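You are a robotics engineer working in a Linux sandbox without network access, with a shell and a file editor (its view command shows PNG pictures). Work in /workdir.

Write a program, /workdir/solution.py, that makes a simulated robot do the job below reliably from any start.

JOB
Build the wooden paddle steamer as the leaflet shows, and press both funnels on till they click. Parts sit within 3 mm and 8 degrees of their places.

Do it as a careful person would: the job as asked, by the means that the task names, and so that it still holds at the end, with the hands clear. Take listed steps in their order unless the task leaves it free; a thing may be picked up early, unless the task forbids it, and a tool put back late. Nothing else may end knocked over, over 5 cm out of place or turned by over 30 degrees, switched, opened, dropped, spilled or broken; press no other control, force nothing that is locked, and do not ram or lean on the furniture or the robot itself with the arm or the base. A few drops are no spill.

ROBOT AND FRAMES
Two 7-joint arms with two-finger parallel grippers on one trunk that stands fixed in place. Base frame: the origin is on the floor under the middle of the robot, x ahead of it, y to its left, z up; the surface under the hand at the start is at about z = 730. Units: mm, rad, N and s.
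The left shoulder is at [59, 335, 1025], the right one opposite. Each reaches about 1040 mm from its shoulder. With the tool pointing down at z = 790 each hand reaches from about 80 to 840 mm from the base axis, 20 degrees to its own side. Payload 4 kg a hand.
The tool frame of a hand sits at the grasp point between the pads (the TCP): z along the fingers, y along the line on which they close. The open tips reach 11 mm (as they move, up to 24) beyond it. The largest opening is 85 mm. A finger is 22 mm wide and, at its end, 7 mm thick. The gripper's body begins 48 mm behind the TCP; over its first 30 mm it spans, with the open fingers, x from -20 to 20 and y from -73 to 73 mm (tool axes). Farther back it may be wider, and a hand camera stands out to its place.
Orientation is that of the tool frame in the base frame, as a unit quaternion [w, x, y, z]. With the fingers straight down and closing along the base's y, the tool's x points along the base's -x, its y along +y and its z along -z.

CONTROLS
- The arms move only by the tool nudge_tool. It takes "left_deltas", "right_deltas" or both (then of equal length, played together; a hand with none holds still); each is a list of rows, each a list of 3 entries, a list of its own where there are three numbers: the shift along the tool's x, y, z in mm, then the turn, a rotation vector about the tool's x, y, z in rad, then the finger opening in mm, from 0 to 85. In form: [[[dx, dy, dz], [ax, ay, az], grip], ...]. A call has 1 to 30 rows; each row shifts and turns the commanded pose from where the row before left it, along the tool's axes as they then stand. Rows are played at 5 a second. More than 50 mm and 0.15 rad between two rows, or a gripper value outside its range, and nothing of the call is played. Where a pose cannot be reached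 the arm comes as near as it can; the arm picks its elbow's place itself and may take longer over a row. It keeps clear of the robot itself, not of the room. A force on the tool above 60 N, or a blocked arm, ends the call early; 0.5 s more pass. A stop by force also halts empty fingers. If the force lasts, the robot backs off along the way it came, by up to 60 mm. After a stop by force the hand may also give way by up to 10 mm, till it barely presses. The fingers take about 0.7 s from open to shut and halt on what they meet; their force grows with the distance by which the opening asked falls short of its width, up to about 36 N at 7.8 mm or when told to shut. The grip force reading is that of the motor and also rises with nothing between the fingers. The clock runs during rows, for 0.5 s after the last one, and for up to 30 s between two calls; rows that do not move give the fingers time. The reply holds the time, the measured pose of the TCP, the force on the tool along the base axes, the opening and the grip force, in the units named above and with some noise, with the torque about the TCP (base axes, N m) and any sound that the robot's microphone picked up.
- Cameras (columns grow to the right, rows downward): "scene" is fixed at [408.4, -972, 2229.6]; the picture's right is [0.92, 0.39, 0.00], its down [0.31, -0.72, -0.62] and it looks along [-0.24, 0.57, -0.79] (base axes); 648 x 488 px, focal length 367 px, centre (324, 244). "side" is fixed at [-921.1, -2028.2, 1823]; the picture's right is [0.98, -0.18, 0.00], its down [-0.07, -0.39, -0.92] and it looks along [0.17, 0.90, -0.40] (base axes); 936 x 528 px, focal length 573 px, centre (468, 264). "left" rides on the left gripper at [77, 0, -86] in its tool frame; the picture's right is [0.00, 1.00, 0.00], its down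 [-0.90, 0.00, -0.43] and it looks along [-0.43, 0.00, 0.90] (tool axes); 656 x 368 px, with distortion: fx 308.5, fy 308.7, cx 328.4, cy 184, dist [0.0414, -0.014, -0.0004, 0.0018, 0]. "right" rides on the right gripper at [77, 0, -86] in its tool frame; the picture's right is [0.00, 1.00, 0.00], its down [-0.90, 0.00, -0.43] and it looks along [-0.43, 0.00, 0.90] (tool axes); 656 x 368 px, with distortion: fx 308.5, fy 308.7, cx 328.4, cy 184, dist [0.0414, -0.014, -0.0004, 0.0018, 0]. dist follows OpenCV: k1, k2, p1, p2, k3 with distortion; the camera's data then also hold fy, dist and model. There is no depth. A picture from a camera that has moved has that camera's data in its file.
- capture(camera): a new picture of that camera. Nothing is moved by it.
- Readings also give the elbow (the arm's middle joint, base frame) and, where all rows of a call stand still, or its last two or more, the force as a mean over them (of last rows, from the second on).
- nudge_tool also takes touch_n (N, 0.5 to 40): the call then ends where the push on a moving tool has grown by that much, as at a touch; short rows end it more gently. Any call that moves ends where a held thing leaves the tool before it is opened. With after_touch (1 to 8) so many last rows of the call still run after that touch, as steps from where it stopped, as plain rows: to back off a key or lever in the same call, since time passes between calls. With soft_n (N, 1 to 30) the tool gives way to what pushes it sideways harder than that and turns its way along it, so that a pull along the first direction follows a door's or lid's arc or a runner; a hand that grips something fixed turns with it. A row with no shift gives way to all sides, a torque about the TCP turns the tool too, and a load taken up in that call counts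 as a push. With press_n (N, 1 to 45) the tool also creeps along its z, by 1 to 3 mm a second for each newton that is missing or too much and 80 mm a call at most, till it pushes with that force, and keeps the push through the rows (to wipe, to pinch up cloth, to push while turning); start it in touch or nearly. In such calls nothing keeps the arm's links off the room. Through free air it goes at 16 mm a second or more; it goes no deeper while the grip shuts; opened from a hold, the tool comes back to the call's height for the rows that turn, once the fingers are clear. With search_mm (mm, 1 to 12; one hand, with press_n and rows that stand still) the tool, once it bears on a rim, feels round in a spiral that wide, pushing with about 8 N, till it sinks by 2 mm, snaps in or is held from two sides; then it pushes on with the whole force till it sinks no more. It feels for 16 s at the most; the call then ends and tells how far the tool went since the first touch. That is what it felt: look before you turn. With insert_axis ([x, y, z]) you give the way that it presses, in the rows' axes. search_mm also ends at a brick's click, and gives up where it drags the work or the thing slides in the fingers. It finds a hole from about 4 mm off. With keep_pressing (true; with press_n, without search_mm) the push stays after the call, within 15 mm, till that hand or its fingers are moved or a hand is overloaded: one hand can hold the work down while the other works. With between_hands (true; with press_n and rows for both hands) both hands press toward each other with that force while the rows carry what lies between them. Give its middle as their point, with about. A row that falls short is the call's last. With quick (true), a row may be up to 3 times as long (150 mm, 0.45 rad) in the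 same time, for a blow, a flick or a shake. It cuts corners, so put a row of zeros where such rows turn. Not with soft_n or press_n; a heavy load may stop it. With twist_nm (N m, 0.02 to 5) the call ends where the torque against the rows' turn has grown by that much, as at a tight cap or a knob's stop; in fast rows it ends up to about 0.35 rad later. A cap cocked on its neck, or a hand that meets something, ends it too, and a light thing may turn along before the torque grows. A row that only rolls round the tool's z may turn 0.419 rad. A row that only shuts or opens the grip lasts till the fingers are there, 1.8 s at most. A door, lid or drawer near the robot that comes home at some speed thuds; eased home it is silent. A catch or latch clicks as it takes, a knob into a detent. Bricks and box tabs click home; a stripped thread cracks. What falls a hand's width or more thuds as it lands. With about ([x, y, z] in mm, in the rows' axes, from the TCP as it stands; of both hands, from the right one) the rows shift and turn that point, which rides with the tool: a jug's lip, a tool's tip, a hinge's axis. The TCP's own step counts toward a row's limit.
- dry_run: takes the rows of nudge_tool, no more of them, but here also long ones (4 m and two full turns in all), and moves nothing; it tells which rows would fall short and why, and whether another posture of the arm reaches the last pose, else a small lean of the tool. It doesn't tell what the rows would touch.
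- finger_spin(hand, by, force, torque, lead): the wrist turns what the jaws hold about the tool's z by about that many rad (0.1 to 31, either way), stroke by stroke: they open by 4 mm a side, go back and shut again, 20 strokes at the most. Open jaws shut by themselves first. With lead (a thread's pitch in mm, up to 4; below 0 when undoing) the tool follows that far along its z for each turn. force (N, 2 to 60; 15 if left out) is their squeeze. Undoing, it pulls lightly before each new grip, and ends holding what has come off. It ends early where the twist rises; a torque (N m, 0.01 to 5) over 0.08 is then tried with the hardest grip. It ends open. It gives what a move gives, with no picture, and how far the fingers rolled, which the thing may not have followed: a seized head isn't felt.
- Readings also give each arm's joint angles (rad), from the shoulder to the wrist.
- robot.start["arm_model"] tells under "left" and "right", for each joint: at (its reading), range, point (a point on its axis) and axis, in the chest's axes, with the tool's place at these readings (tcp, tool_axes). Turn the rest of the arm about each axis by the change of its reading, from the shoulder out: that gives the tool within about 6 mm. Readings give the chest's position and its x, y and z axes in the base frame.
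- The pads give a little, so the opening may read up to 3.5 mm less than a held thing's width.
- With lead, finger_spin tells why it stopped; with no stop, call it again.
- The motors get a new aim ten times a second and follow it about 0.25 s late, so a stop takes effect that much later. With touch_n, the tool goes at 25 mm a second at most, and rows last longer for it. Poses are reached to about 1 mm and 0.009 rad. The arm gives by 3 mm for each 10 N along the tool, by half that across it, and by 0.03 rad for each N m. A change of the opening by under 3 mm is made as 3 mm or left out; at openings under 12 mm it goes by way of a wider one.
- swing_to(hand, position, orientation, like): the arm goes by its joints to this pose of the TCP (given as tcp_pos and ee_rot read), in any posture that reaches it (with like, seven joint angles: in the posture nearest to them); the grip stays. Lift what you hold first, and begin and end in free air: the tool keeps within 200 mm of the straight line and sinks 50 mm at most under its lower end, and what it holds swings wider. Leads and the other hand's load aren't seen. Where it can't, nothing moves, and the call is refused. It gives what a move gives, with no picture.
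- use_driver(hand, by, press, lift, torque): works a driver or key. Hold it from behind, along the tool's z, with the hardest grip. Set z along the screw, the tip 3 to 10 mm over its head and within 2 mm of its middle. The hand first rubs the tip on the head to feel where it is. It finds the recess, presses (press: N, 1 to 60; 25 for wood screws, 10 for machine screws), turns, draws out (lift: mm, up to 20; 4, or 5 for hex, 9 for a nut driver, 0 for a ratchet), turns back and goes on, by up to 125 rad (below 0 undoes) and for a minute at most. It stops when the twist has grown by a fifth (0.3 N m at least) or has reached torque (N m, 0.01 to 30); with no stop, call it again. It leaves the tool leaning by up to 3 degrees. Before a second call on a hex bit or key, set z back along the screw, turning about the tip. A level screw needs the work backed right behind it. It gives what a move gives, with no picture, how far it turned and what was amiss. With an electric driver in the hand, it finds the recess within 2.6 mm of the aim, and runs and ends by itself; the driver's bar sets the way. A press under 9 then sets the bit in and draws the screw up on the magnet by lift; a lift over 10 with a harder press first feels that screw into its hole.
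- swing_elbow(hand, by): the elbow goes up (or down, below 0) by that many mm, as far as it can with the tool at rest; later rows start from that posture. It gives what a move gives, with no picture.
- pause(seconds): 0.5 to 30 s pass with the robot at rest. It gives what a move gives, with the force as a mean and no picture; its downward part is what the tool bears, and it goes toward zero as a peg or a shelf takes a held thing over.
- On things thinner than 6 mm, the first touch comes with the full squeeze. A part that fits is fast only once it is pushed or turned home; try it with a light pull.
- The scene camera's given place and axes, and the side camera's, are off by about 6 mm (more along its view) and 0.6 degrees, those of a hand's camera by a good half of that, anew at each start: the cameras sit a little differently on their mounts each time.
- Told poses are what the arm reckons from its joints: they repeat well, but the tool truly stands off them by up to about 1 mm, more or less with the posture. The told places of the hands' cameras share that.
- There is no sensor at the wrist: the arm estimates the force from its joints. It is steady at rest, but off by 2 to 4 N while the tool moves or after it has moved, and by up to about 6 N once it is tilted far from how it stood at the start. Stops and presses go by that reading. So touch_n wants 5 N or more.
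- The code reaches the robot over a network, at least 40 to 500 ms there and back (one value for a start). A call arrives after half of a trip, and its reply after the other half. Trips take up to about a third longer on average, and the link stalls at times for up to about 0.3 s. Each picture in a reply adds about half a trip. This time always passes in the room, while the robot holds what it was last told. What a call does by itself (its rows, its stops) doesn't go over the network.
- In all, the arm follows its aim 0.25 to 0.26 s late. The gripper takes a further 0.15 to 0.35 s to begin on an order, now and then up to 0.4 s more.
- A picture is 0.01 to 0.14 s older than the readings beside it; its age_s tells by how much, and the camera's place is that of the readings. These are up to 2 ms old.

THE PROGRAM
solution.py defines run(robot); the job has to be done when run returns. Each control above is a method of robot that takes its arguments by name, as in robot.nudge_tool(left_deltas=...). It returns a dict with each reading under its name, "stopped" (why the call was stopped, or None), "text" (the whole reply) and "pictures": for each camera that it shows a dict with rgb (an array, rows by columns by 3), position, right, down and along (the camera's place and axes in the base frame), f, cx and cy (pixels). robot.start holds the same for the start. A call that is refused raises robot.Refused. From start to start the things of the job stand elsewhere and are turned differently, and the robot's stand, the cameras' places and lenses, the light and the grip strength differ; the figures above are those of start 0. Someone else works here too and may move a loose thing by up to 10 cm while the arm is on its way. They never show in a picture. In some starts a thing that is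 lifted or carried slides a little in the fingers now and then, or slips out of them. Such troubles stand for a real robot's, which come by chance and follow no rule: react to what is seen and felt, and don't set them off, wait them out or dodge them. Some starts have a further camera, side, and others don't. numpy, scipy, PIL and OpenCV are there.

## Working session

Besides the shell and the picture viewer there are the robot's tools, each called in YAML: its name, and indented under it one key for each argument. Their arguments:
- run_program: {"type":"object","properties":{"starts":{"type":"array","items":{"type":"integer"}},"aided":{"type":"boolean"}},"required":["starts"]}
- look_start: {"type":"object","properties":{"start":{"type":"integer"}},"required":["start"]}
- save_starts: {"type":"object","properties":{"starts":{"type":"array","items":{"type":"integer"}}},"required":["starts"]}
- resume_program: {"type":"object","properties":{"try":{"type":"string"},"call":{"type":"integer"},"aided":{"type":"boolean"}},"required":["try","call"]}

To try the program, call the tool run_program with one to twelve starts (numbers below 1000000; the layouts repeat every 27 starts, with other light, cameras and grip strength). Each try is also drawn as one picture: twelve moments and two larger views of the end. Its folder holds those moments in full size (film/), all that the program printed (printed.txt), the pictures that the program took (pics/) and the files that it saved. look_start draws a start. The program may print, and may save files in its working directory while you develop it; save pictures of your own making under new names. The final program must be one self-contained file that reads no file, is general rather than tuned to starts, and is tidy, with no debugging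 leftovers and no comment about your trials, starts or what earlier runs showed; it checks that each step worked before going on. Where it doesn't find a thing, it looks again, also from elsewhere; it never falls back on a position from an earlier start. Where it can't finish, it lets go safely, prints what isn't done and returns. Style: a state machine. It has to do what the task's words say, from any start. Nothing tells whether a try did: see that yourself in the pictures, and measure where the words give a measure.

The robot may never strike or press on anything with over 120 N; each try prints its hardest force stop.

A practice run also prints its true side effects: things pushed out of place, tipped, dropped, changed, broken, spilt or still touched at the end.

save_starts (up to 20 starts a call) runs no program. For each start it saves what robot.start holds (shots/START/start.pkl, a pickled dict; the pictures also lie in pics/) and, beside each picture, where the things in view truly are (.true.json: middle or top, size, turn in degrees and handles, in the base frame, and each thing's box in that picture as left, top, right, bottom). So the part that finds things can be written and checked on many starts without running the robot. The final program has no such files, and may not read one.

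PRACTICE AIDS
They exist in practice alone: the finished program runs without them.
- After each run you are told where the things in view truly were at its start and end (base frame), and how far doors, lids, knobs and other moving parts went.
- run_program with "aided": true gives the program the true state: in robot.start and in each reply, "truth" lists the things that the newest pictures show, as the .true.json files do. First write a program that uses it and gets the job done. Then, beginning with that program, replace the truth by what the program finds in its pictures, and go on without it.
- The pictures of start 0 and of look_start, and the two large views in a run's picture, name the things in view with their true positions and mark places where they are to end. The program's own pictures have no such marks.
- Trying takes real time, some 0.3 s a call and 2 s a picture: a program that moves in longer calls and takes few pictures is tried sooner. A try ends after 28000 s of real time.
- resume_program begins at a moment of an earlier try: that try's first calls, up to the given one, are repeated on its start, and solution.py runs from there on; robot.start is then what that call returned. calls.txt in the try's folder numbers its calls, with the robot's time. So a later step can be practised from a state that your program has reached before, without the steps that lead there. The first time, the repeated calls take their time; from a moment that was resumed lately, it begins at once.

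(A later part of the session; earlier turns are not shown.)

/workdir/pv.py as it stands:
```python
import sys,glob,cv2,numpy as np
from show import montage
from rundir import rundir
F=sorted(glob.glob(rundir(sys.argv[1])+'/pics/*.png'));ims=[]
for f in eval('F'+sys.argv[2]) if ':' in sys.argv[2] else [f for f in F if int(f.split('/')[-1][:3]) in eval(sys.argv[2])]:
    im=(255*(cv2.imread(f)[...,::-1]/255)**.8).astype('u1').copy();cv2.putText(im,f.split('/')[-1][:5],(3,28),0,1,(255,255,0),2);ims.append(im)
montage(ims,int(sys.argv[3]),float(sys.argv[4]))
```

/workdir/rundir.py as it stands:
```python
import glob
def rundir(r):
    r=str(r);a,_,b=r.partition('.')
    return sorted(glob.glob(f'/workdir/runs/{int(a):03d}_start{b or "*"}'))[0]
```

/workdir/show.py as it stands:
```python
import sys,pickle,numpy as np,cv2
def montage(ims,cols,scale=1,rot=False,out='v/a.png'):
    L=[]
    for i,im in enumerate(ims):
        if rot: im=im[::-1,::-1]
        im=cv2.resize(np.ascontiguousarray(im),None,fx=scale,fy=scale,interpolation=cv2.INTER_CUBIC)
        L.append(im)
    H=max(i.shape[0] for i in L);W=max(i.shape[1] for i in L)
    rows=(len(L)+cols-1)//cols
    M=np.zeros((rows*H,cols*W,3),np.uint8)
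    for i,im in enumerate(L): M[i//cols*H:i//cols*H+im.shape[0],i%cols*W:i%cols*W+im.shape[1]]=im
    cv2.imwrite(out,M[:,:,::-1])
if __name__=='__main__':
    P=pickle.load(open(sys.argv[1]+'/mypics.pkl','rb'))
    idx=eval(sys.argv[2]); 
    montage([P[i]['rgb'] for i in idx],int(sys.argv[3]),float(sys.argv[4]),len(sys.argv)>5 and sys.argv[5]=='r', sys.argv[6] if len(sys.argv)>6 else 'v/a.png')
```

run_program:
  starts: [73,74,76,77,78,79,80,81,82,83,84,85]

```text
start 73: the program ran to its end; ended at 479 s after 302 calls; force stops 0; side effects: none; picture: runs/041_start73/film.png
truly, at the start (base frame, mm): steamer hull middle [626.0, -98.0, 796.0], turned -99.0 degrees; saloon block middle [757.0, -238.0, 754.0], turned -96.0 degrees; sun deck middle [792.0, -5.0, 744.0], turned -101.0 degrees; wheelhouse middle [739.0, -384.0, 755.0], turned -87.0 degrees; paddle box middle [629.0, 185.0, 758.0], turned -91.0 degrees; paddle box middle [539.0, -373.0, 758.0], turned -109.0 degrees; lifeboat middle [687.0, 171.0, 748.0], turned -105.0 degrees; capstan middle [600.0, -367.0, 749.0], turned -99.0 degrees; mast middle [764.0, 207.0, 806.0], turned -99.0 degrees; flagstaff middle [747.0, 153.0, 785.0], turned -9.0 degrees; steamer funnel middle [824.0, 140.0, 770.0], turned -99.0 degrees; steamer funnel middle [665.0, -372.0, 770.0], turned -99.0 degrees; steamer project board middle [680.0, -107.0, 734.0], turned -99.0 degrees
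truly, at the end (base frame, mm): steamer hull middle [626.0, -98.0, 796.0], turned -99.0 degrees; saloon block middle [626.0, -101.0, 806.0], turned -99.0 degrees; sun deck middle [626.0, -101.0, 826.0], turned -99.0 degrees; wheelhouse middle [619.0, -149.0, 847.0], turned -98.0 degrees; paddle box middle [569.0, -89.0, 810.0], turned -99.0 degrees; paddle box middle [684.0, -107.0, 810.0], turned -98.0 degrees; lifeboat middle [645.0, 25.0, 800.0], turned 81.0 degrees; capstan middle [603.0, -256.0, 802.0], turned -101.0 degrees; mast middle [608.0, -217.0, 837.0], turned -98.0 degrees; flagstaff middle [655.0, 89.0, 815.0], turned -99.0 degrees; steamer funnel middle [629.0, -82.0, 862.0], turned -173.0 degrees; steamer funnel middle [635.0, -41.0, 862.0], turned -99.0 degrees
The steamer is built.

start 74: the program ran to its end; ended at 720 s after 401 calls; force stops 0; side effects: none; picture: runs/041_start74/film.png
truly, at the start (base frame, mm): steamer hull middle [634.0, 64.0, 796.0], turned -85.0 degrees; saloon block middle [794.0, -40.0, 754.0], turned -82.0 degrees; sun deck middle [772.0, 194.0, 744.0], turned -87.0 degrees; wheelhouse middle [812.0, -186.0, 755.0], turned -73.0 degrees; paddle box middle [568.0, 339.0, 758.0], turned -77.0 degrees; paddle box middle [615.0, -224.0, 758.0], turned -95.0 degrees; lifeboat middle [628.0, 339.0, 748.0], turned -91.0 degrees; capstan middle [673.0, -204.0, 749.0], turned -85.0 degrees; mast middle [694.0, 394.0, 806.0], turned -85.0 degrees; flagstaff middle [690.0, 337.0, 785.0], turned 5.0 degrees; steamer funnel middle [769.0, 342.0, 770.0], turned -85.0 degrees; steamer funnel middle [738.0, -193.0, 770.0], turned -85.0 degrees; mast holder middle [696.0, 366.0, 750.0], turned -85.0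 degrees; steamer project board middle [688.0, 69.0, 734.0], turned -85.0 degrees
truly, at the end (base frame, mm): steamer hull middle [634.0, 63.0, 796.0], turned -85.0 degrees; saloon block middle [635.0, 60.0, 806.0], turned -85.0 degrees; sun deck middle [635.0, 60.0, 826.0], turned -85.0 degrees; wheelhouse middle [639.0, 12.0, 847.0], turned -85.0 degrees; paddle box middle [692.0, 69.0, 810.0], turned 95.0 degrees; paddle box middle [576.0, 58.0, 810.0], turned -84.0 degrees; lifeboat middle [623.0, 188.0, 800.0], turned 96.0 degrees; capstan middle [649.0, -96.0, 801.0], turned -86.0 degrees; mast middle [645.0, -56.0, 836.0], turned -84.0 degrees; flagstaff middle [617.0, 251.0, 815.0], turned -84.0 degrees; steamer funnel middle [629.0, 121.0, 862.0], turned -81.0 degrees; steamer funnel middle [633.0, 79.0, 862.0], turned -87.0 degrees; mast holder middle [696.0, 366.0, 750.0], turned -85.0 degrees
carry: the part slipped out of the fingers
carry: the part slipped out of the fingers
The steamer is built.

start 76: the program ran to its end; ended at 447 s after 285 calls; force stops 0; side effects: none; picture: runs/041_start76/film.png
truly, at the start (base frame, mm): steamer hull middle [617.0, -56.0, 796.0], turned -95.0 degrees; saloon block middle [756.0, -187.0, 754.0], turned -92.0 degrees; sun deck middle [777.0, 47.0, 744.0], turned -97.0 degrees; wheelhouse middle [747.0, -334.0, 755.0], turned -83.0 degrees; paddle box middle [603.0, 227.0, 758.0], turned -87.0 degrees; paddle box middle [546.0, -336.0, 758.0], turned -105.0 degrees; lifeboat middle [662.0, 216.0, 748.0], turned -101.0 degrees; capstan middle [607.0, -326.0, 749.0], turned -95.0 degrees; mast middle [736.0, 258.0, 806.0], turned -95.0 degrees; flagstaff middle [722.0,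 203.0, 785.0], turned -5.0 degrees; steamer funnel middle [800.0, 193.0, 770.0], turned -95.0 degrees; steamer funnel middle [672.0, -327.0, 770.0], turned -95.0 degrees; mast holder middle [733.0, 230.0, 750.0], turned -95.0 degrees; steamer project board middle [672.0, -61.0, 734.0], turned -95.0 degrees
truly, at the end (base frame, mm): steamer hull middle [617.0, -56.0, 796.0], turned -95.0 degrees; saloon block middle [617.0, -59.0, 806.0], turned -95.0 degrees; sun deck middle [617.0, -59.0, 826.0], turned -95.0 degrees; wheelhouse middle [612.0, -108.0, 847.0], turned -96.0 degrees; paddle box middle [559.0, -50.0, 810.0], turned -95.0 degrees; paddle box middle [675.0, -61.0, 810.0], turned -95.0 degrees; lifeboat middle [629.0, 68.0, 800.0], turned 84.0 degrees; capstan middle [603.0, -215.0, 801.0], turned -95.0 degrees; mast middle [606.0, -176.0, 836.0], turned -94.0 degrees; flagstaff middle [634.0, 132.0, 815.0], turned -93.0 degrees; steamer funnel middle [619.0, -40.0, 862.0], turned -78.0 degrees; steamer funnel middle [622.0, 2.0, 862.0], turned -101.0 degrees
The steamer is built.

start 77: the program ran to its end; ended at 461 s after 291 calls; force stops 0; side effects: none; picture: runs/041_start77/film.png
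truly, at the start (base frame, mm): steamer hull middle [622.0, 67.0, 796.0], turned -84.0 degrees; saloon block middle [784.0, -35.0, 754.0], turned -81.0 degrees; sun deck middle [760.0, 198.0, 744.0], turned -86.0 degrees; wheelhouse middle [804.0, -181.0, 755.0], turned -72.0 degrees; paddle box middle [554.0, 341.0, 758.0], turned -76.0 degrees; paddle box middle [607.0, -221.0, 758.0], turned -94.0 degrees; lifeboat middle [614.0, 342.0, 748.0], turned -90.0 degrees; capstan middle [665.0, -200.0, 749.0], turned -84.0 degrees; mast middle [679.0, 397.0, 806.0], turned -84.0 degrees; flagstaff middle [676.0, 341.0, 785.0], turned 6.0 degrees; steamer funnel middle [754.0, 347.0, 770.0], turned -84.0 degrees; steamer funnel middle [729.0, -189.0, 770.0], turned -84.0 degrees; mast holder middle [682.0, 369.0, 750.0], turned -84.0 degrees; steamer project board middle [677.0, 72.0, 734.0], turned -84.0 degrees
truly, at the end (base frame, mm): steamer hull middle [623.0, 67.0, 796.0], turned -84.0 degrees; saloon block middle [623.0, 63.0, 806.0], turned -84.0 degrees; sun deck middle [623.0, 64.0, 826.0], turned -84.0 degrees; wheelhouse middle [629.0, 15.0, 847.0], turned -84.0 degrees; paddle box middle [680.0, 73.0, 810.0], turned -84.0 degrees; paddle box middle [565.0, 60.0, 810.0], turned -84.0 degrees; lifeboat middle [610.0, 191.0, 800.0], turned 96.0 degrees; capstan middle [640.0, -92.0, 802.0], turned -81.0 degrees; mast middle [635.0, -53.0, 837.0], turned -84.0 degrees; flagstaff middle [603.0, 254.0, 815.0], turned -82.0 degrees; steamer funnel middle [617.0, 124.0, 862.0], turned -86.0 degrees; steamer funnel middle [621.0, 83.0, 862.0], turned -83.0 degrees; mast holder middle [682.0, 369.0, 750.0], turned -84.0 degrees
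The steamer is built.

start 78: the program ran to its end; ended at 502 s after 305 calls; force stops 0; side effects: none; picture: runs/041_start78/film.png
truly, at the start (base frame, mm): steamer hull middle [617.0, 17.0, 796.0], turned -89.0 degrees; saloon block middle [768.0, -99.0, 754.0], turned -86.0 degrees; sun deck middle [765.0, 136.0, 744.0], turned -91.0 degrees; wheelhouse middle [775.0, -246.0, 755.0], turned -77.0 degrees; paddle box middle [573.0, 297.0, 758.0], turned -81.0 degrees; paddle box middle [575.0, -268.0, 758.0], turned -99.0 degrees; lifeboat middle [633.0, 293.0, 748.0], turned -95.0 degrees; capstan middle [635.0, -252.0, 749.0], turned -89.0 degrees; mast middle [702.0, 341.0, 806.0], turned -89.0 degrees; flagstaff middle [695.0, 285.0, 785.0], turned 1.0 degrees; steamer funnel middle [773.0, 284.0, 770.0], turned -89.0 degrees; steamer funnel middle [700.0, -247.0, 770.0], turned -89.0 degrees; steamer project board middle [672.0, 18.0, 734.0], turned -89.0 degrees; mast holder middle [703.0, 313.0, 750.0], turned -89.0 degrees
truly, at the end (base frame, mm): steamer hull middle [617.0, 17.0, 796.0], turned -89.0 degrees; saloon block middle [617.0, 14.0, 806.0], turned -89.0 degrees; sun deck middle [617.0, 14.0, 826.0], turned -89.0 degrees; wheelhouse middle [617.0, -35.0, 847.0], turned -90.0 degrees; paddle box middle [559.0, 17.0, 810.0], turned -89.0 degrees; paddle box middle [675.0, 18.0, 810.0], turned -90.0 degrees; lifeboat middle [615.0, 142.0, 800.0], turned 91.0 degrees; capstan middle [618.0, -143.0, 801.0], turned -90.0 degrees; mast middle [618.0, -103.0, 836.0], turned -90.0 degrees; flagstaff middle [614.0, 205.0, 815.0], turned -87.0 degrees; steamer funnel middle [616.0, 75.0, 862.0], turned -95.0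 degrees; steamer funnel middle [616.0, 33.0, 862.0], turned -88.0 degrees; mast holder middle [703.0, 313.0, 750.0], turned -89.0 degrees
The steamer is built.

start 79: the program ran to its end; ended at 466 s after 299 calls; force stops 0; side effects: none; picture: runs/041_start79/film.png
truly, at the start (base frame, mm): steamer hull middle [609.0, -37.0, 796.0], turned -95.0 degrees; saloon block middle [749.0, -167.0, 754.0], turned -92.0 degrees; sun deck middle [768.0, 67.0, 744.0], turned -97.0 degrees; wheelhouse middle [742.0, -314.0, 755.0], turned -83.0 degrees; paddle box middle [592.0, 245.0, 758.0], turned -87.0 degrees; paddle box middle [541.0, -318.0, 758.0], turned -105.0 degrees; lifeboat middle [652.0, 235.0, 748.0], turned -101.0 degrees; capstan middle [602.0, -308.0, 749.0], turned -95.0 degrees; mast middle [725.0, 277.0, 806.0], turned -95.0 degrees; flagstaff middle [712.0, 222.0, 785.0], turned -5.0 degrees; steamer funnel middle [790.0, 214.0, 770.0], turned -95.0 degrees; steamer funnel middle [668.0, -308.0, 770.0], turned -95.0 degrees; steamer project board middle [664.0, -42.0, 734.0], turned -95.0 degrees
truly, at the end (base frame, mm): steamer hull middle [610.0, -37.0, 796.0], turned -95.0 degrees; saloon block middle [610.0, -40.0, 806.0], turned -95.0 degrees; sun deck middle [610.0, -40.0, 826.0], turned -95.0 degrees; wheelhouse middle [606.0, -89.0, 847.0], turned -95.0 degrees; paddle box middle [552.0, -32.0, 810.0], turned -95.0 degrees; paddle box middle [668.0, -42.0, 810.0], turned -95.0 degrees; lifeboat middle [620.0, 87.0, 800.0], turned 85.0 degrees; mast middle [600.0, -157.0, 837.0], turned -97.0 degrees; flagstaff middle [625.0, 151.0, 815.0], turned -93.0 degrees; steamer funnel middle [611.0, -21.0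, 862.0], turned -62.0 degrees; steamer funnel middle [614.0, 21.0, 862.0], turned -89.0 degrees
The steamer is built.

start 80: the program ran to its end; ended at 694 s after 345 calls; force stops 0; side effects: none; picture: runs/041_start80/film.png
truly, at the start (base frame, mm): steamer hull middle [594.0, -57.0, 796.0], turned -95.0 degrees; saloon block middle [733.0, -188.0, 754.0], turned -92.0 degrees; sun deck middle [754.0, 46.0, 744.0], turned -97.0 degrees; wheelhouse middle [725.0, -335.0, 755.0], turned -83.0 degrees; paddle box middle [580.0, 226.0, 758.0], turned -87.0 degrees; paddle box middle [524.0, -337.0, 758.0], turned -105.0 degrees; lifeboat middle [639.0, 215.0, 748.0], turned -101.0 degrees; capstan middle [585.0, -327.0, 749.0], turned -95.0 degrees; mast middle [713.0, 257.0, 806.0], turned -95.0 degrees; flagstaff middle [700.0, 202.0, 785.0], turned -5.0 degrees; steamer funnel middle [778.0, 192.0, 770.0], turned -95.0 degrees; steamer funnel middle [650.0, -328.0, 770.0], turned -95.0 degrees; mast holder middle [711.0, 229.0, 750.0], turned -95.0 degrees; steamer project board middle [649.0, -62.0, 734.0], turned -95.0 degrees
truly, at the end (base frame, mm): steamer hull middle [595.0, -57.0, 796.0], turned -95.0 degrees; saloon block middle [594.0, -59.0, 806.0], turned -95.0 degrees; sun deck middle [594.0, -60.0, 826.0], turned -95.0 degrees; wheelhouse middle [590.0, -108.0, 847.0], turned -95.0 degrees; paddle box middle [537.0, -51.0, 810.0], turned -95.0 degrees; paddle box middle [652.0, -62.0, 810.0], turned -95.0 degrees; lifeboat middle [606.0, 68.0, 800.0], turned 85.0 degrees; capstan middle [580.0, -216.0, 801.0], turned -96.0 degrees; mast middle [584.0, -176.0, 836.0], turned -95.0 degrees; flagstaff middle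 [612.0, 131.0, 815.0], turned -95.0 degrees; steamer funnel middle [596.0, -41.0, 862.0], turned -65.0 degrees; steamer funnel middle [600.0, 1.0, 862.0], turned -101.0 degrees
grasp: the sun deck is not between the fingers as planned
release: the flagstaff does not yet stand as the leaflet shows
The steamer is built.

start 81: the program ran to its end; ended at 563 s after 291 calls; force stops 0; side effects: none; picture: runs/041_start81/film.png
truly, at the start (base frame, mm): steamer hull middle [626.0, -96.0, 796.0], turned -98.0 degrees; saloon block middle [758.0, -233.0, 754.0], turned -95.0 degrees; sun deck middle [790.0, 0.0, 744.0], turned -100.0 degrees; wheelhouse middle [743.0, -379.0, 755.0], turned -86.0 degrees; paddle box middle [624.0, 187.0, 758.0], turned -90.0 degrees; paddle box middle [542.0, -372.0, 758.0], turned -108.0 degrees; lifeboat middle [683.0, 174.0, 748.0], turned -104.0 degrees; capstan middle [604.0, -365.0, 749.0], turned -98.0 degrees; mast middle [759.0, 212.0, 806.0], turned -98.0 degrees; flagstaff middle [743.0, 158.0, 785.0], turned -8.0 degrees; steamer funnel middle [820.0, 145.0, 770.0], turned -98.0 degrees; steamer funnel middle [669.0, -369.0, 770.0], turned -98.0 degrees; mast holder middle [755.0, 184.0, 750.0], turned -98.0 degrees; steamer project board middle [680.0, -103.0, 734.0], turned -98.0 degrees
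truly, at the end (base frame, mm): steamer hull middle [626.0, -96.0, 796.0], turned -98.0 degrees; saloon block middle [626.0, -99.0, 806.0], turned -98.0 degrees; sun deck middle [626.0, -99.0, 826.0], turned -98.0 degrees; wheelhouse middle [619.0, -147.0, 847.0], turned -97.0 degrees; paddle box middle [568.0, -87.0, 810.0], turned -98.0 degrees; paddle box middle [684.0, -104.0, 810.0], turned -97.0 degrees; lifeboat middle [643.0, 28.0, 800.0], turned 82.0 degrees; capstan middle [605.0, -254.0, 801.0], turned -97.0 degrees; mast middle [610.0, -215.0, 836.0], turned -99.0 degrees; flagstaff middle [652.0, 91.0, 815.0], turned -98.0 degrees; steamer funnel middle [628.0, -80.0, 862.0], turned -175.0 degrees; steamer funnel middle [634.0, -38.0, 862.0], turned -96.0 degrees
The steamer is built.

start 82: the program ran to its end; ended at 477 s after 282 calls; force stops 0; side effects: none; picture: runs/041_start82/film.png
truly, at the start (base frame, mm): steamer hull middle [608.0, -31.0, 796.0], turned -93.0 degrees; saloon block middle [752.0, -156.0, 754.0], turned -90.0 degrees; sun deck middle [763.0, 78.0, 744.0], turned -95.0 degrees; wheelhouse middle [750.0, -304.0, 755.0], turned -81.0 degrees; paddle box middle [581.0, 250.0, 758.0], turned -85.0 degrees; paddle box middle [549.0, -314.0, 758.0], turned -103.0 degrees; lifeboat middle [641.0, 242.0, 748.0], turned -99.0 degrees; capstan middle [610.0, -302.0, 749.0], turned -93.0 degrees; mast middle [713.0, 287.0, 806.0], turned -93.0 degrees; flagstaff middle [702.0, 231.0, 785.0], turned -3.0 degrees; steamer funnel middle [781.0, 226.0, 770.0], turned -93.0 degrees; steamer funnel middle [675.0, -300.0, 770.0], turned -93.0 degrees; mast holder middle [712.0, 259.0, 750.0], turned -93.0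 degrees; steamer project board middle [663.0, -34.0, 734.0], turned -93.0 degrees
truly, at the end (base frame, mm): steamer hull middle [608.0, -31.0, 796.0], turned -93.0 degrees; saloon block middle [608.0, -34.0, 806.0], turned -93.0 degrees; sun deck middle [608.0, -34.0, 826.0], turned -93.0 degrees; wheelhouse middle [606.0, -83.0, 847.0], turned -93.0 degrees; paddle box middle [551.0, -28.0, 810.0], turned -93.0 degrees; paddle box middle [666.0, -34.0, 810.0], turned -93.0 degrees; lifeboat middle [615.0, 93.0, 800.0], turned 87.0 degrees; capstan middle [601.0, -191.0, 802.0], turned -93.0 degrees; mast middle [603.0, -151.0, 837.0], turned -94.0 degrees; flagstaff middle [617.0, 157.0, 815.0], turned -91.0 degrees; steamer funnel middle [611.0, 27.0, 862.0], turned -91.0 degrees; steamer funnel middle [609.0, -15.0, 862.0], turned -91.0 degrees
The steamer is built.

start 83: the program ran to its end; ended at 459 s after 288 calls; force stops 0; side effects: none; picture: runs/041_start83/film.png
truly, at the start (base frame, mm): steamer hull middle [607.0, 81.0, 796.0], turned -82.0 degrees; saloon block middle [772.0, -15.0, 754.0], turned -79.0 degrees; sun deck middle [739.0, 218.0, 744.0], turned -84.0 degrees; wheelhouse middle [797.0, -160.0, 755.0], turned -70.0 degrees; paddle box middle [529.0, 353.0, 758.0], turned -74.0 degrees; paddle box middle [601.0, -207.0, 758.0], turned -92.0 degrees; lifeboat middle [589.0, 356.0, 748.0], turned -88.0 degrees; capstan middle [659.0, -184.0, 749.0], turned -82.0 degrees; mast middle [651.0, 413.0, 806.0], turned -82.0 degrees; flagstaff middle [651.0, 357.0, 785.0], turned 8.0 degrees; steamer funnel middle [729.0, 366.0, 770.0], turned -82.0 degrees; steamer funnel middle [722.0, -170.0, 770.0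], turned -82.0 degrees; mast holder middle [655.0, 386.0, 750.0], turned -82.0 degrees; steamer project board middle [661.0, 89.0, 734.0], turned -82.0 degrees
truly, at the end (base frame, mm): steamer hull middle [607.0, 81.0, 796.0], turned -82.0 degrees; saloon block middle [608.0, 78.0, 806.0], turned -82.0 degrees; sun deck middle [607.0, 78.0, 826.0], turned -82.0 degrees; wheelhouse middle [614.0, 30.0, 847.0], turned -82.0 degrees; paddle box middle [665.0, 89.0, 810.0], turned -82.0 degrees; paddle box middle [550.0, 73.0, 810.0], turned -82.0 degrees; lifeboat middle [590.0, 205.0, 800.0], turned 98.0 degrees; capstan middle [629.0, -77.0, 801.0], turned -83.0 degrees; mast middle [623.0, -38.0, 836.0], turned -84.0 degrees; flagstaff middle [581.0, 268.0, 815.0], turned -81.0 degrees; steamer funnel middle [599.0, 138.0, 862.0], turned -82.0 degrees; steamer funnel middle [605.0, 97.0, 862.0], turned -85.0 degrees; mast holder middle [655.0, 386.0, 750.0], turned -83.0 degrees
The steamer is built.

start 84: the program ran to its end; ended at 465 s after 287 calls; force stops 0; side effects: none; picture: runs/041_start84/film.png
truly, at the start (base frame, mm): steamer hull middle [616.0, -26.0, 796.0], turned -93.0 degrees; saloon block middle [761.0, -151.0, 754.0], turned -90.0 degrees; sun deck middle [771.0, 84.0, 744.0], turned -95.0 degrees; wheelhouse middle [758.0, -298.0, 755.0], turned -81.0 degrees; paddle box middle [589.0, 255.0, 758.0], turned -85.0 degrees; paddle box middle [558.0, -309.0, 758.0], turned -103.0 degrees; lifeboat middle [649.0, 248.0, 748.0], turned -99.0 degrees; capstan middle [618.0, -297.0, 749.0], turned -93.0 degrees; mast middle [721.0, 292.0, 806.0], turned -93.0 degrees; flagstaff middle [710.0, 237.0,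 785.0], turned -3.0 degrees; steamer funnel middle [788.0, 231.0, 770.0], turned -93.0 degrees; steamer funnel middle [684.0, -295.0, 770.0], turned -93.0 degrees; steamer project board middle [671.0, -29.0, 734.0], turned -93.0 degrees
truly, at the end (base frame, mm): steamer hull middle [617.0, -26.0, 796.0], turned -93.0 degrees; saloon block middle [617.0, -29.0, 806.0], turned -93.0 degrees; sun deck middle [617.0, -29.0, 826.0], turned -93.0 degrees; wheelhouse middle [614.0, -78.0, 847.0], turned -92.0 degrees; paddle box middle [559.0, -23.0, 810.0], turned -93.0 degrees; paddle box middle [675.0, -29.0, 810.0], turned 87.0 degrees; lifeboat middle [623.0, 99.0, 800.0], turned 87.0 degrees; capstan middle [609.0, -186.0, 801.0], turned -91.0 degrees; mast middle [611.0, -146.0, 836.0], turned -93.0 degrees; flagstaff middle [625.0, 162.0, 815.0], turned -92.0 degrees; steamer funnel middle [617.0, -10.0, 862.0], turned -62.0 degrees; steamer funnel middle [619.0, 32.0, 862.0], turned -91.0 degrees
The steamer is built.

start 85: the program ran to its end; ended at 523 s after 314 calls; force stops 0; side effects: none; picture: runs/041_start85/film.png
truly, at the start (base frame, mm): steamer hull middle [618.0, 35.0, 796.0], turned -86.0 degrees; saloon block middle [776.0, -72.0, 754.0], turned -83.0 degrees; sun deck middle [759.0, 163.0, 744.0], turned -88.0 degrees; wheelhouse middle [791.0, -218.0, 755.0], turned -74.0 degrees; paddle box middle [558.0, 312.0, 758.0], turned -78.0 degrees; paddle box middle [593.0, -252.0, 758.0], turned -96.0 degrees; lifeboat middle [619.0, 311.0, 748.0], turned -92.0 degrees; capstan middle [652.0, -233.0, 749.0], turned -86.0 degrees; mast middle [685.0, 364.0, 806.0], turned -86.0 degrees; flagstaff middle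 [681.0, 307.0, 785.0], turned 4.0 degrees; steamer funnel middle [759.0, 311.0, 770.0], turned -86.0 degrees; steamer funnel middle [716.0, -223.0, 770.0], turned -86.0 degrees; mast holder middle [687.0, 336.0, 750.0], turned -86.0 degrees; steamer project board middle [673.0, 39.0, 734.0], turned -86.0 degrees
truly, at the end (base frame, mm): steamer hull middle [619.0, 35.0, 796.0], turned -86.0 degrees; saloon block middle [619.0, 33.0, 806.0], turned -86.0 degrees; sun deck middle [619.0, 33.0, 826.0], turned -86.0 degrees; wheelhouse middle [622.0, -17.0, 847.0], turned -86.0 degrees; paddle box middle [677.0, 39.0, 810.0], turned 94.0 degrees; paddle box middle [561.0, 31.0, 810.0], turned -86.0 degrees; lifeboat middle [610.0, 160.0, 800.0], turned 95.0 degrees; capstan middle [630.0, -124.0, 801.0], turned -83.0 degrees; mast middle [627.0, -84.0, 836.0], turned -85.0 degrees; flagstaff middle [605.0, 223.0, 815.0], turned -81.0 degrees; steamer funnel middle [615.0, 93.0, 862.0], turned -85.0 degrees; steamer funnel middle [618.0, 51.0, 862.0], turned -88.0 degrees; mast holder middle [687.0, 335.0, 750.0], turned -86.0 degrees
release: the flagstaff does not yet stand as the leaflet shows
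The steamer is built.
```

```bash
cd /workdir && cat fin2.py meas.py | head -50; ls runs/041_start79; python fin2.py 1 41.73 41.74 41.76 41.77 41.78 41.79 41.80 41.81 41.82 41.83 41.84 41.85; for s in 73 74 76 77 78 79 80 81 82 83 84 85; do echo -n "$s clicks: "; grep -ci click runs/041_start$s/calls.txt; done
```

```text
import sys,glob,cv2,numpy as np
from show import montage
from rundir import rundir
ims=[]
for r in sys.argv[2:]:
    for f in sorted(glob.glob(rundir(r)+'/pics/*.*g'))[-3:][:int(sys.argv[1])]:
        im=(255*(cv2.imread(f)[...,::-1]/255)**.8).astype('u1').copy();cv2.putText(im,r,(3,18),0,.6,(255,255,0),2);ims.append(im)
montage(ims,2,1)
import sys,numpy as np
S=np.array([(3,0),(52,0),(0,58),(0,-58),(-125,0),(160,0),(120,0),(-188.4,0),(-58,0),(-16,0)])
for l in sys.stdin:
    n,hx,hy,a,*p=map(float,l.split());a=np.radians(a);P=(np.reshape(p,(-1,2))-(hx,hy))@np.array([[np.cos(a),-np.sin(a)],[np.sin(a),np.cos(a)]])
    print(int(n),len(P),'parts, worst mm',np.linalg.norm(P[:,None]-S,axis=2).min(1).max().round(1))
calls.txt
film
film.png
pics
printed.txt
solution.py
73 clicks: 0
74 clicks: 0
76 clicks: 0
77 clicks: 0
78 clicks: 0
79 clicks: 0
80 clicks: 0
81 clicks: 0
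82 clicks: 0
83 clicks: 0
84 clicks: 0
85 clicks: 0
```

View /workdir/v/a.png

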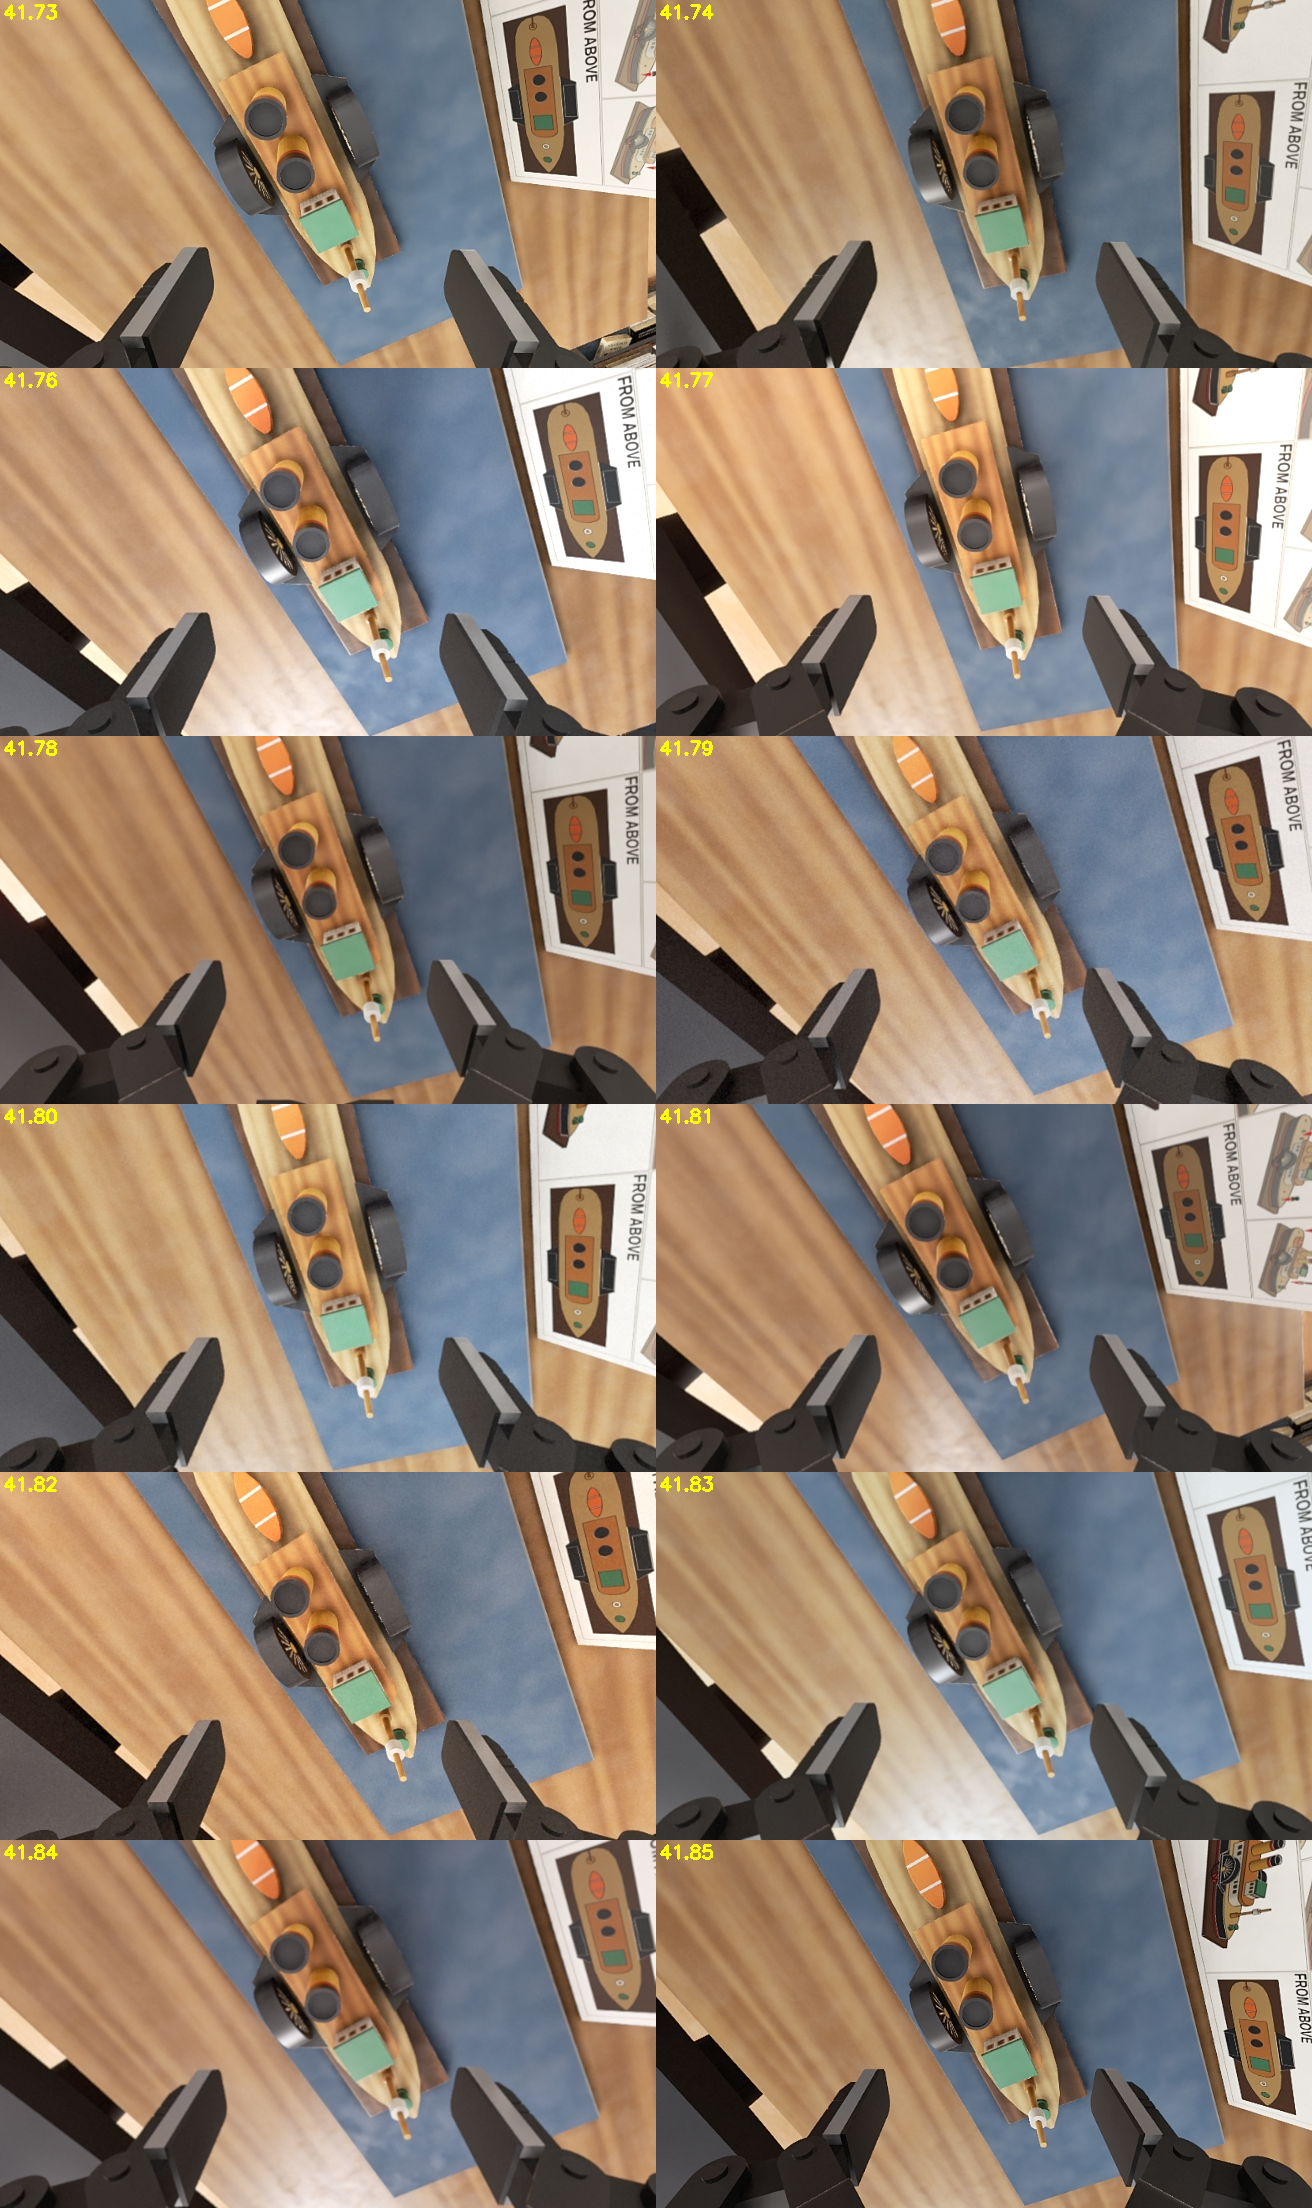

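```bash
cd /workdir && python meas.py <<'E'
73 626 -98 -99 626 -101 626 -101 619 -149 569 -89 684 -107 645 25 603 -256 608 -217 655 89 629 -82 635 -41
74 634 63 -85 635 60 635 60 639 12 692 69 576 58 623 188 649 -96 645 -56 617 251 629 121 633 79
76 617 -56 -95 617 -59 617 -59 612 -108 559 -50 675 -61 629 68 603 -215 606 -176 634 132 619 -40 622 2
77 623 67 -84 623 63 623 64 629 15 680 73 565 60 610 191 640 -92 635 -53 603 254 617 124 621 83
78 617 17 -89 617 14 617 14 617 -35 559 17 675 18 615 142 618 -143 618 -103 614 205 616 75 616 33
79 610 -37 -95 610 -40 610 -40 606 -89 552 -32 668 -42 620 87 600 -157 625 151 611 -21 614 21
80 595 -57 -95 594 -59 594 -60 590 -108 537 -51 652 -62 606 68 580 -216 584 -176 612 131 596 -41 600 1
81 626 -96 -98 626 -99 626 -99 619 -147 568 -87 684 -104 643 28 605 -254 610 -215 652 91 628 -80 634 -38
82 608 -31 -93 608 -34 608 -34 606 -83 551 -28 666 -34 615 93 601 -191 603 -151 617 157 611 27 609 -15
83 607 81 -82 608 78 607 78 614 30 665 89 550 73 590 205 629 -77 623 -38 581 268 599 138 605 97
84 617 -26 -93 617 -29 617 -29 614 -78 559 -23 675 -29 623 99 609 -186 611 -146 625 162 617 -10 619 32
85 619 35 -86 619 33 619 33 622 -17 677 39 561 31 610 160 630 -124 627 -84 605 223 615 93 618 51
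E
for s in 74 80 85; do ls runs/041_start$s/pics | grep png | sed 's/.png//; s/ight//; s/eft//' | tr '\n' ' '; echo; done; python pv.py 41.80 '[17:24]' 4 0.7; cp v/a.png v/b.png;  python pv.py 41.80 '[-19:]' 5 0.55; cp v/a.png v/c.png; python pv.py 41.85 '[-15:]' 5 0.55; cp v/a.png v/d.png; python pv.py 41.74 '[12:]' 10 0.3
```

```text
73 11 parts, worst mm 2.0
74 11 parts, worst mm 1.1
76 11 parts, worst mm 1.2
77 11 parts, worst mm 1.1
78 11 parts, worst mm 1.8
79 10 parts, worst mm 1.5
80 11 parts, worst mm 1.2
81 11 parts, worst mm 1.3
82 11 parts, worst mm 1.4
83 11 parts, worst mm 0.7
84 11 parts, worst mm 1.9
85 11 parts, worst mm 1.0
000_l 000_r 000_scene 000_side 009_r 013_r 017_r 021_r 027_l 031_l 034_l 038_l 044_l 048_l 059_l 062_l 066_l 072_l 076_l 084_r 092_r 095_r 098_r 104_r 108_r 112_r 114_r 118_r 122_r 130_l 133_l 138_l 140_l 143_l 148_l 153_l 157_l 161_l 163_l 171_l 178_r 182_r 186_r 188_r 192_r 197_r 203_l 215_r 218_r 223_r 225_r 228_r 232_r 240_l 243_l 249_l 251_l 254_l 258_l 263_l 267_l 271_l 273_l 278_l 282_l 290_r 293_r 297_r 299_r 303_r 307_r 314_l 317_l 326_l 329_l 332_l 339_l 342_l 346_l 355_l 359_l 362_l 367_l 370_l 374_l 376_l 379_l 384_l 389_l 392_l 396_l 398_l 401_l 405_l 411_l 414_l 418_l 420_l 423_l 427_l 432_l 435_l 438_l 
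000_l 000_r 000_scene 000_side 009_r 013_r 017_r 021_r 027_l 031_l 035_l 039_l 049_r 053_r 058_r 060_r 064_r 069_r 074_r 078_r 084_r 087_r 091_r 097_r 101_r 106_r 108_r 111_r 116_r 121_r 125_r 129_r 132_r 136_r 141_r 145_r 157_l 160_l 165_l 167_l 175_l 183_r 186_r 190_r 192_r 196_r 200_r 206_r 209_r 214_r 216_r 219_r 223_r 228_r 231_r 235_r 237_r 241_r 245_r 250_r 253_r 258_r 260_r 263_r 267_r 275_l 278_l 283_l 285_l 289_l 293_l 298_l 301_l 306_l 308_l 311_l 315_l 320_l 324_l 328_l 330_l 335_l 339_l 345_l 348_l 351_l 356_l 360_l 364_l 366_l 369_l 373_l 377_l 380_l 384_l 
000_l 000_r 000_scene 000_side 008_r 012_r 015_r 019_r 025_l 029_l 033_l 037_l 043_l 047_l 052_l 055_l 059_l 064_l 069_l 073_l 078_l 080_l 084_l 088_l 094_l 098_l 102_l 105_l 109_l 114_l 118_l 132_r 135_r 140_r 142_r 146_r 151_r 155_r 166_r 170_r 174_r 176_r 180_r 184_r 192_l 195_l 201_l 203_l 206_l 210_l 216_l 219_l 223_l 225_l 229_l 233_l 240_r 244_r 248_r 250_r 253_r 258_r 265_l 268_l 274_l 276_l 279_l 283_l 288_l 292_l 296_l 298_l 301_l 305_l 311_l 314_l 318_l 320_l 323_l 328_l 333_l 336_l 339_l 343_l 346_l 349_l 
```

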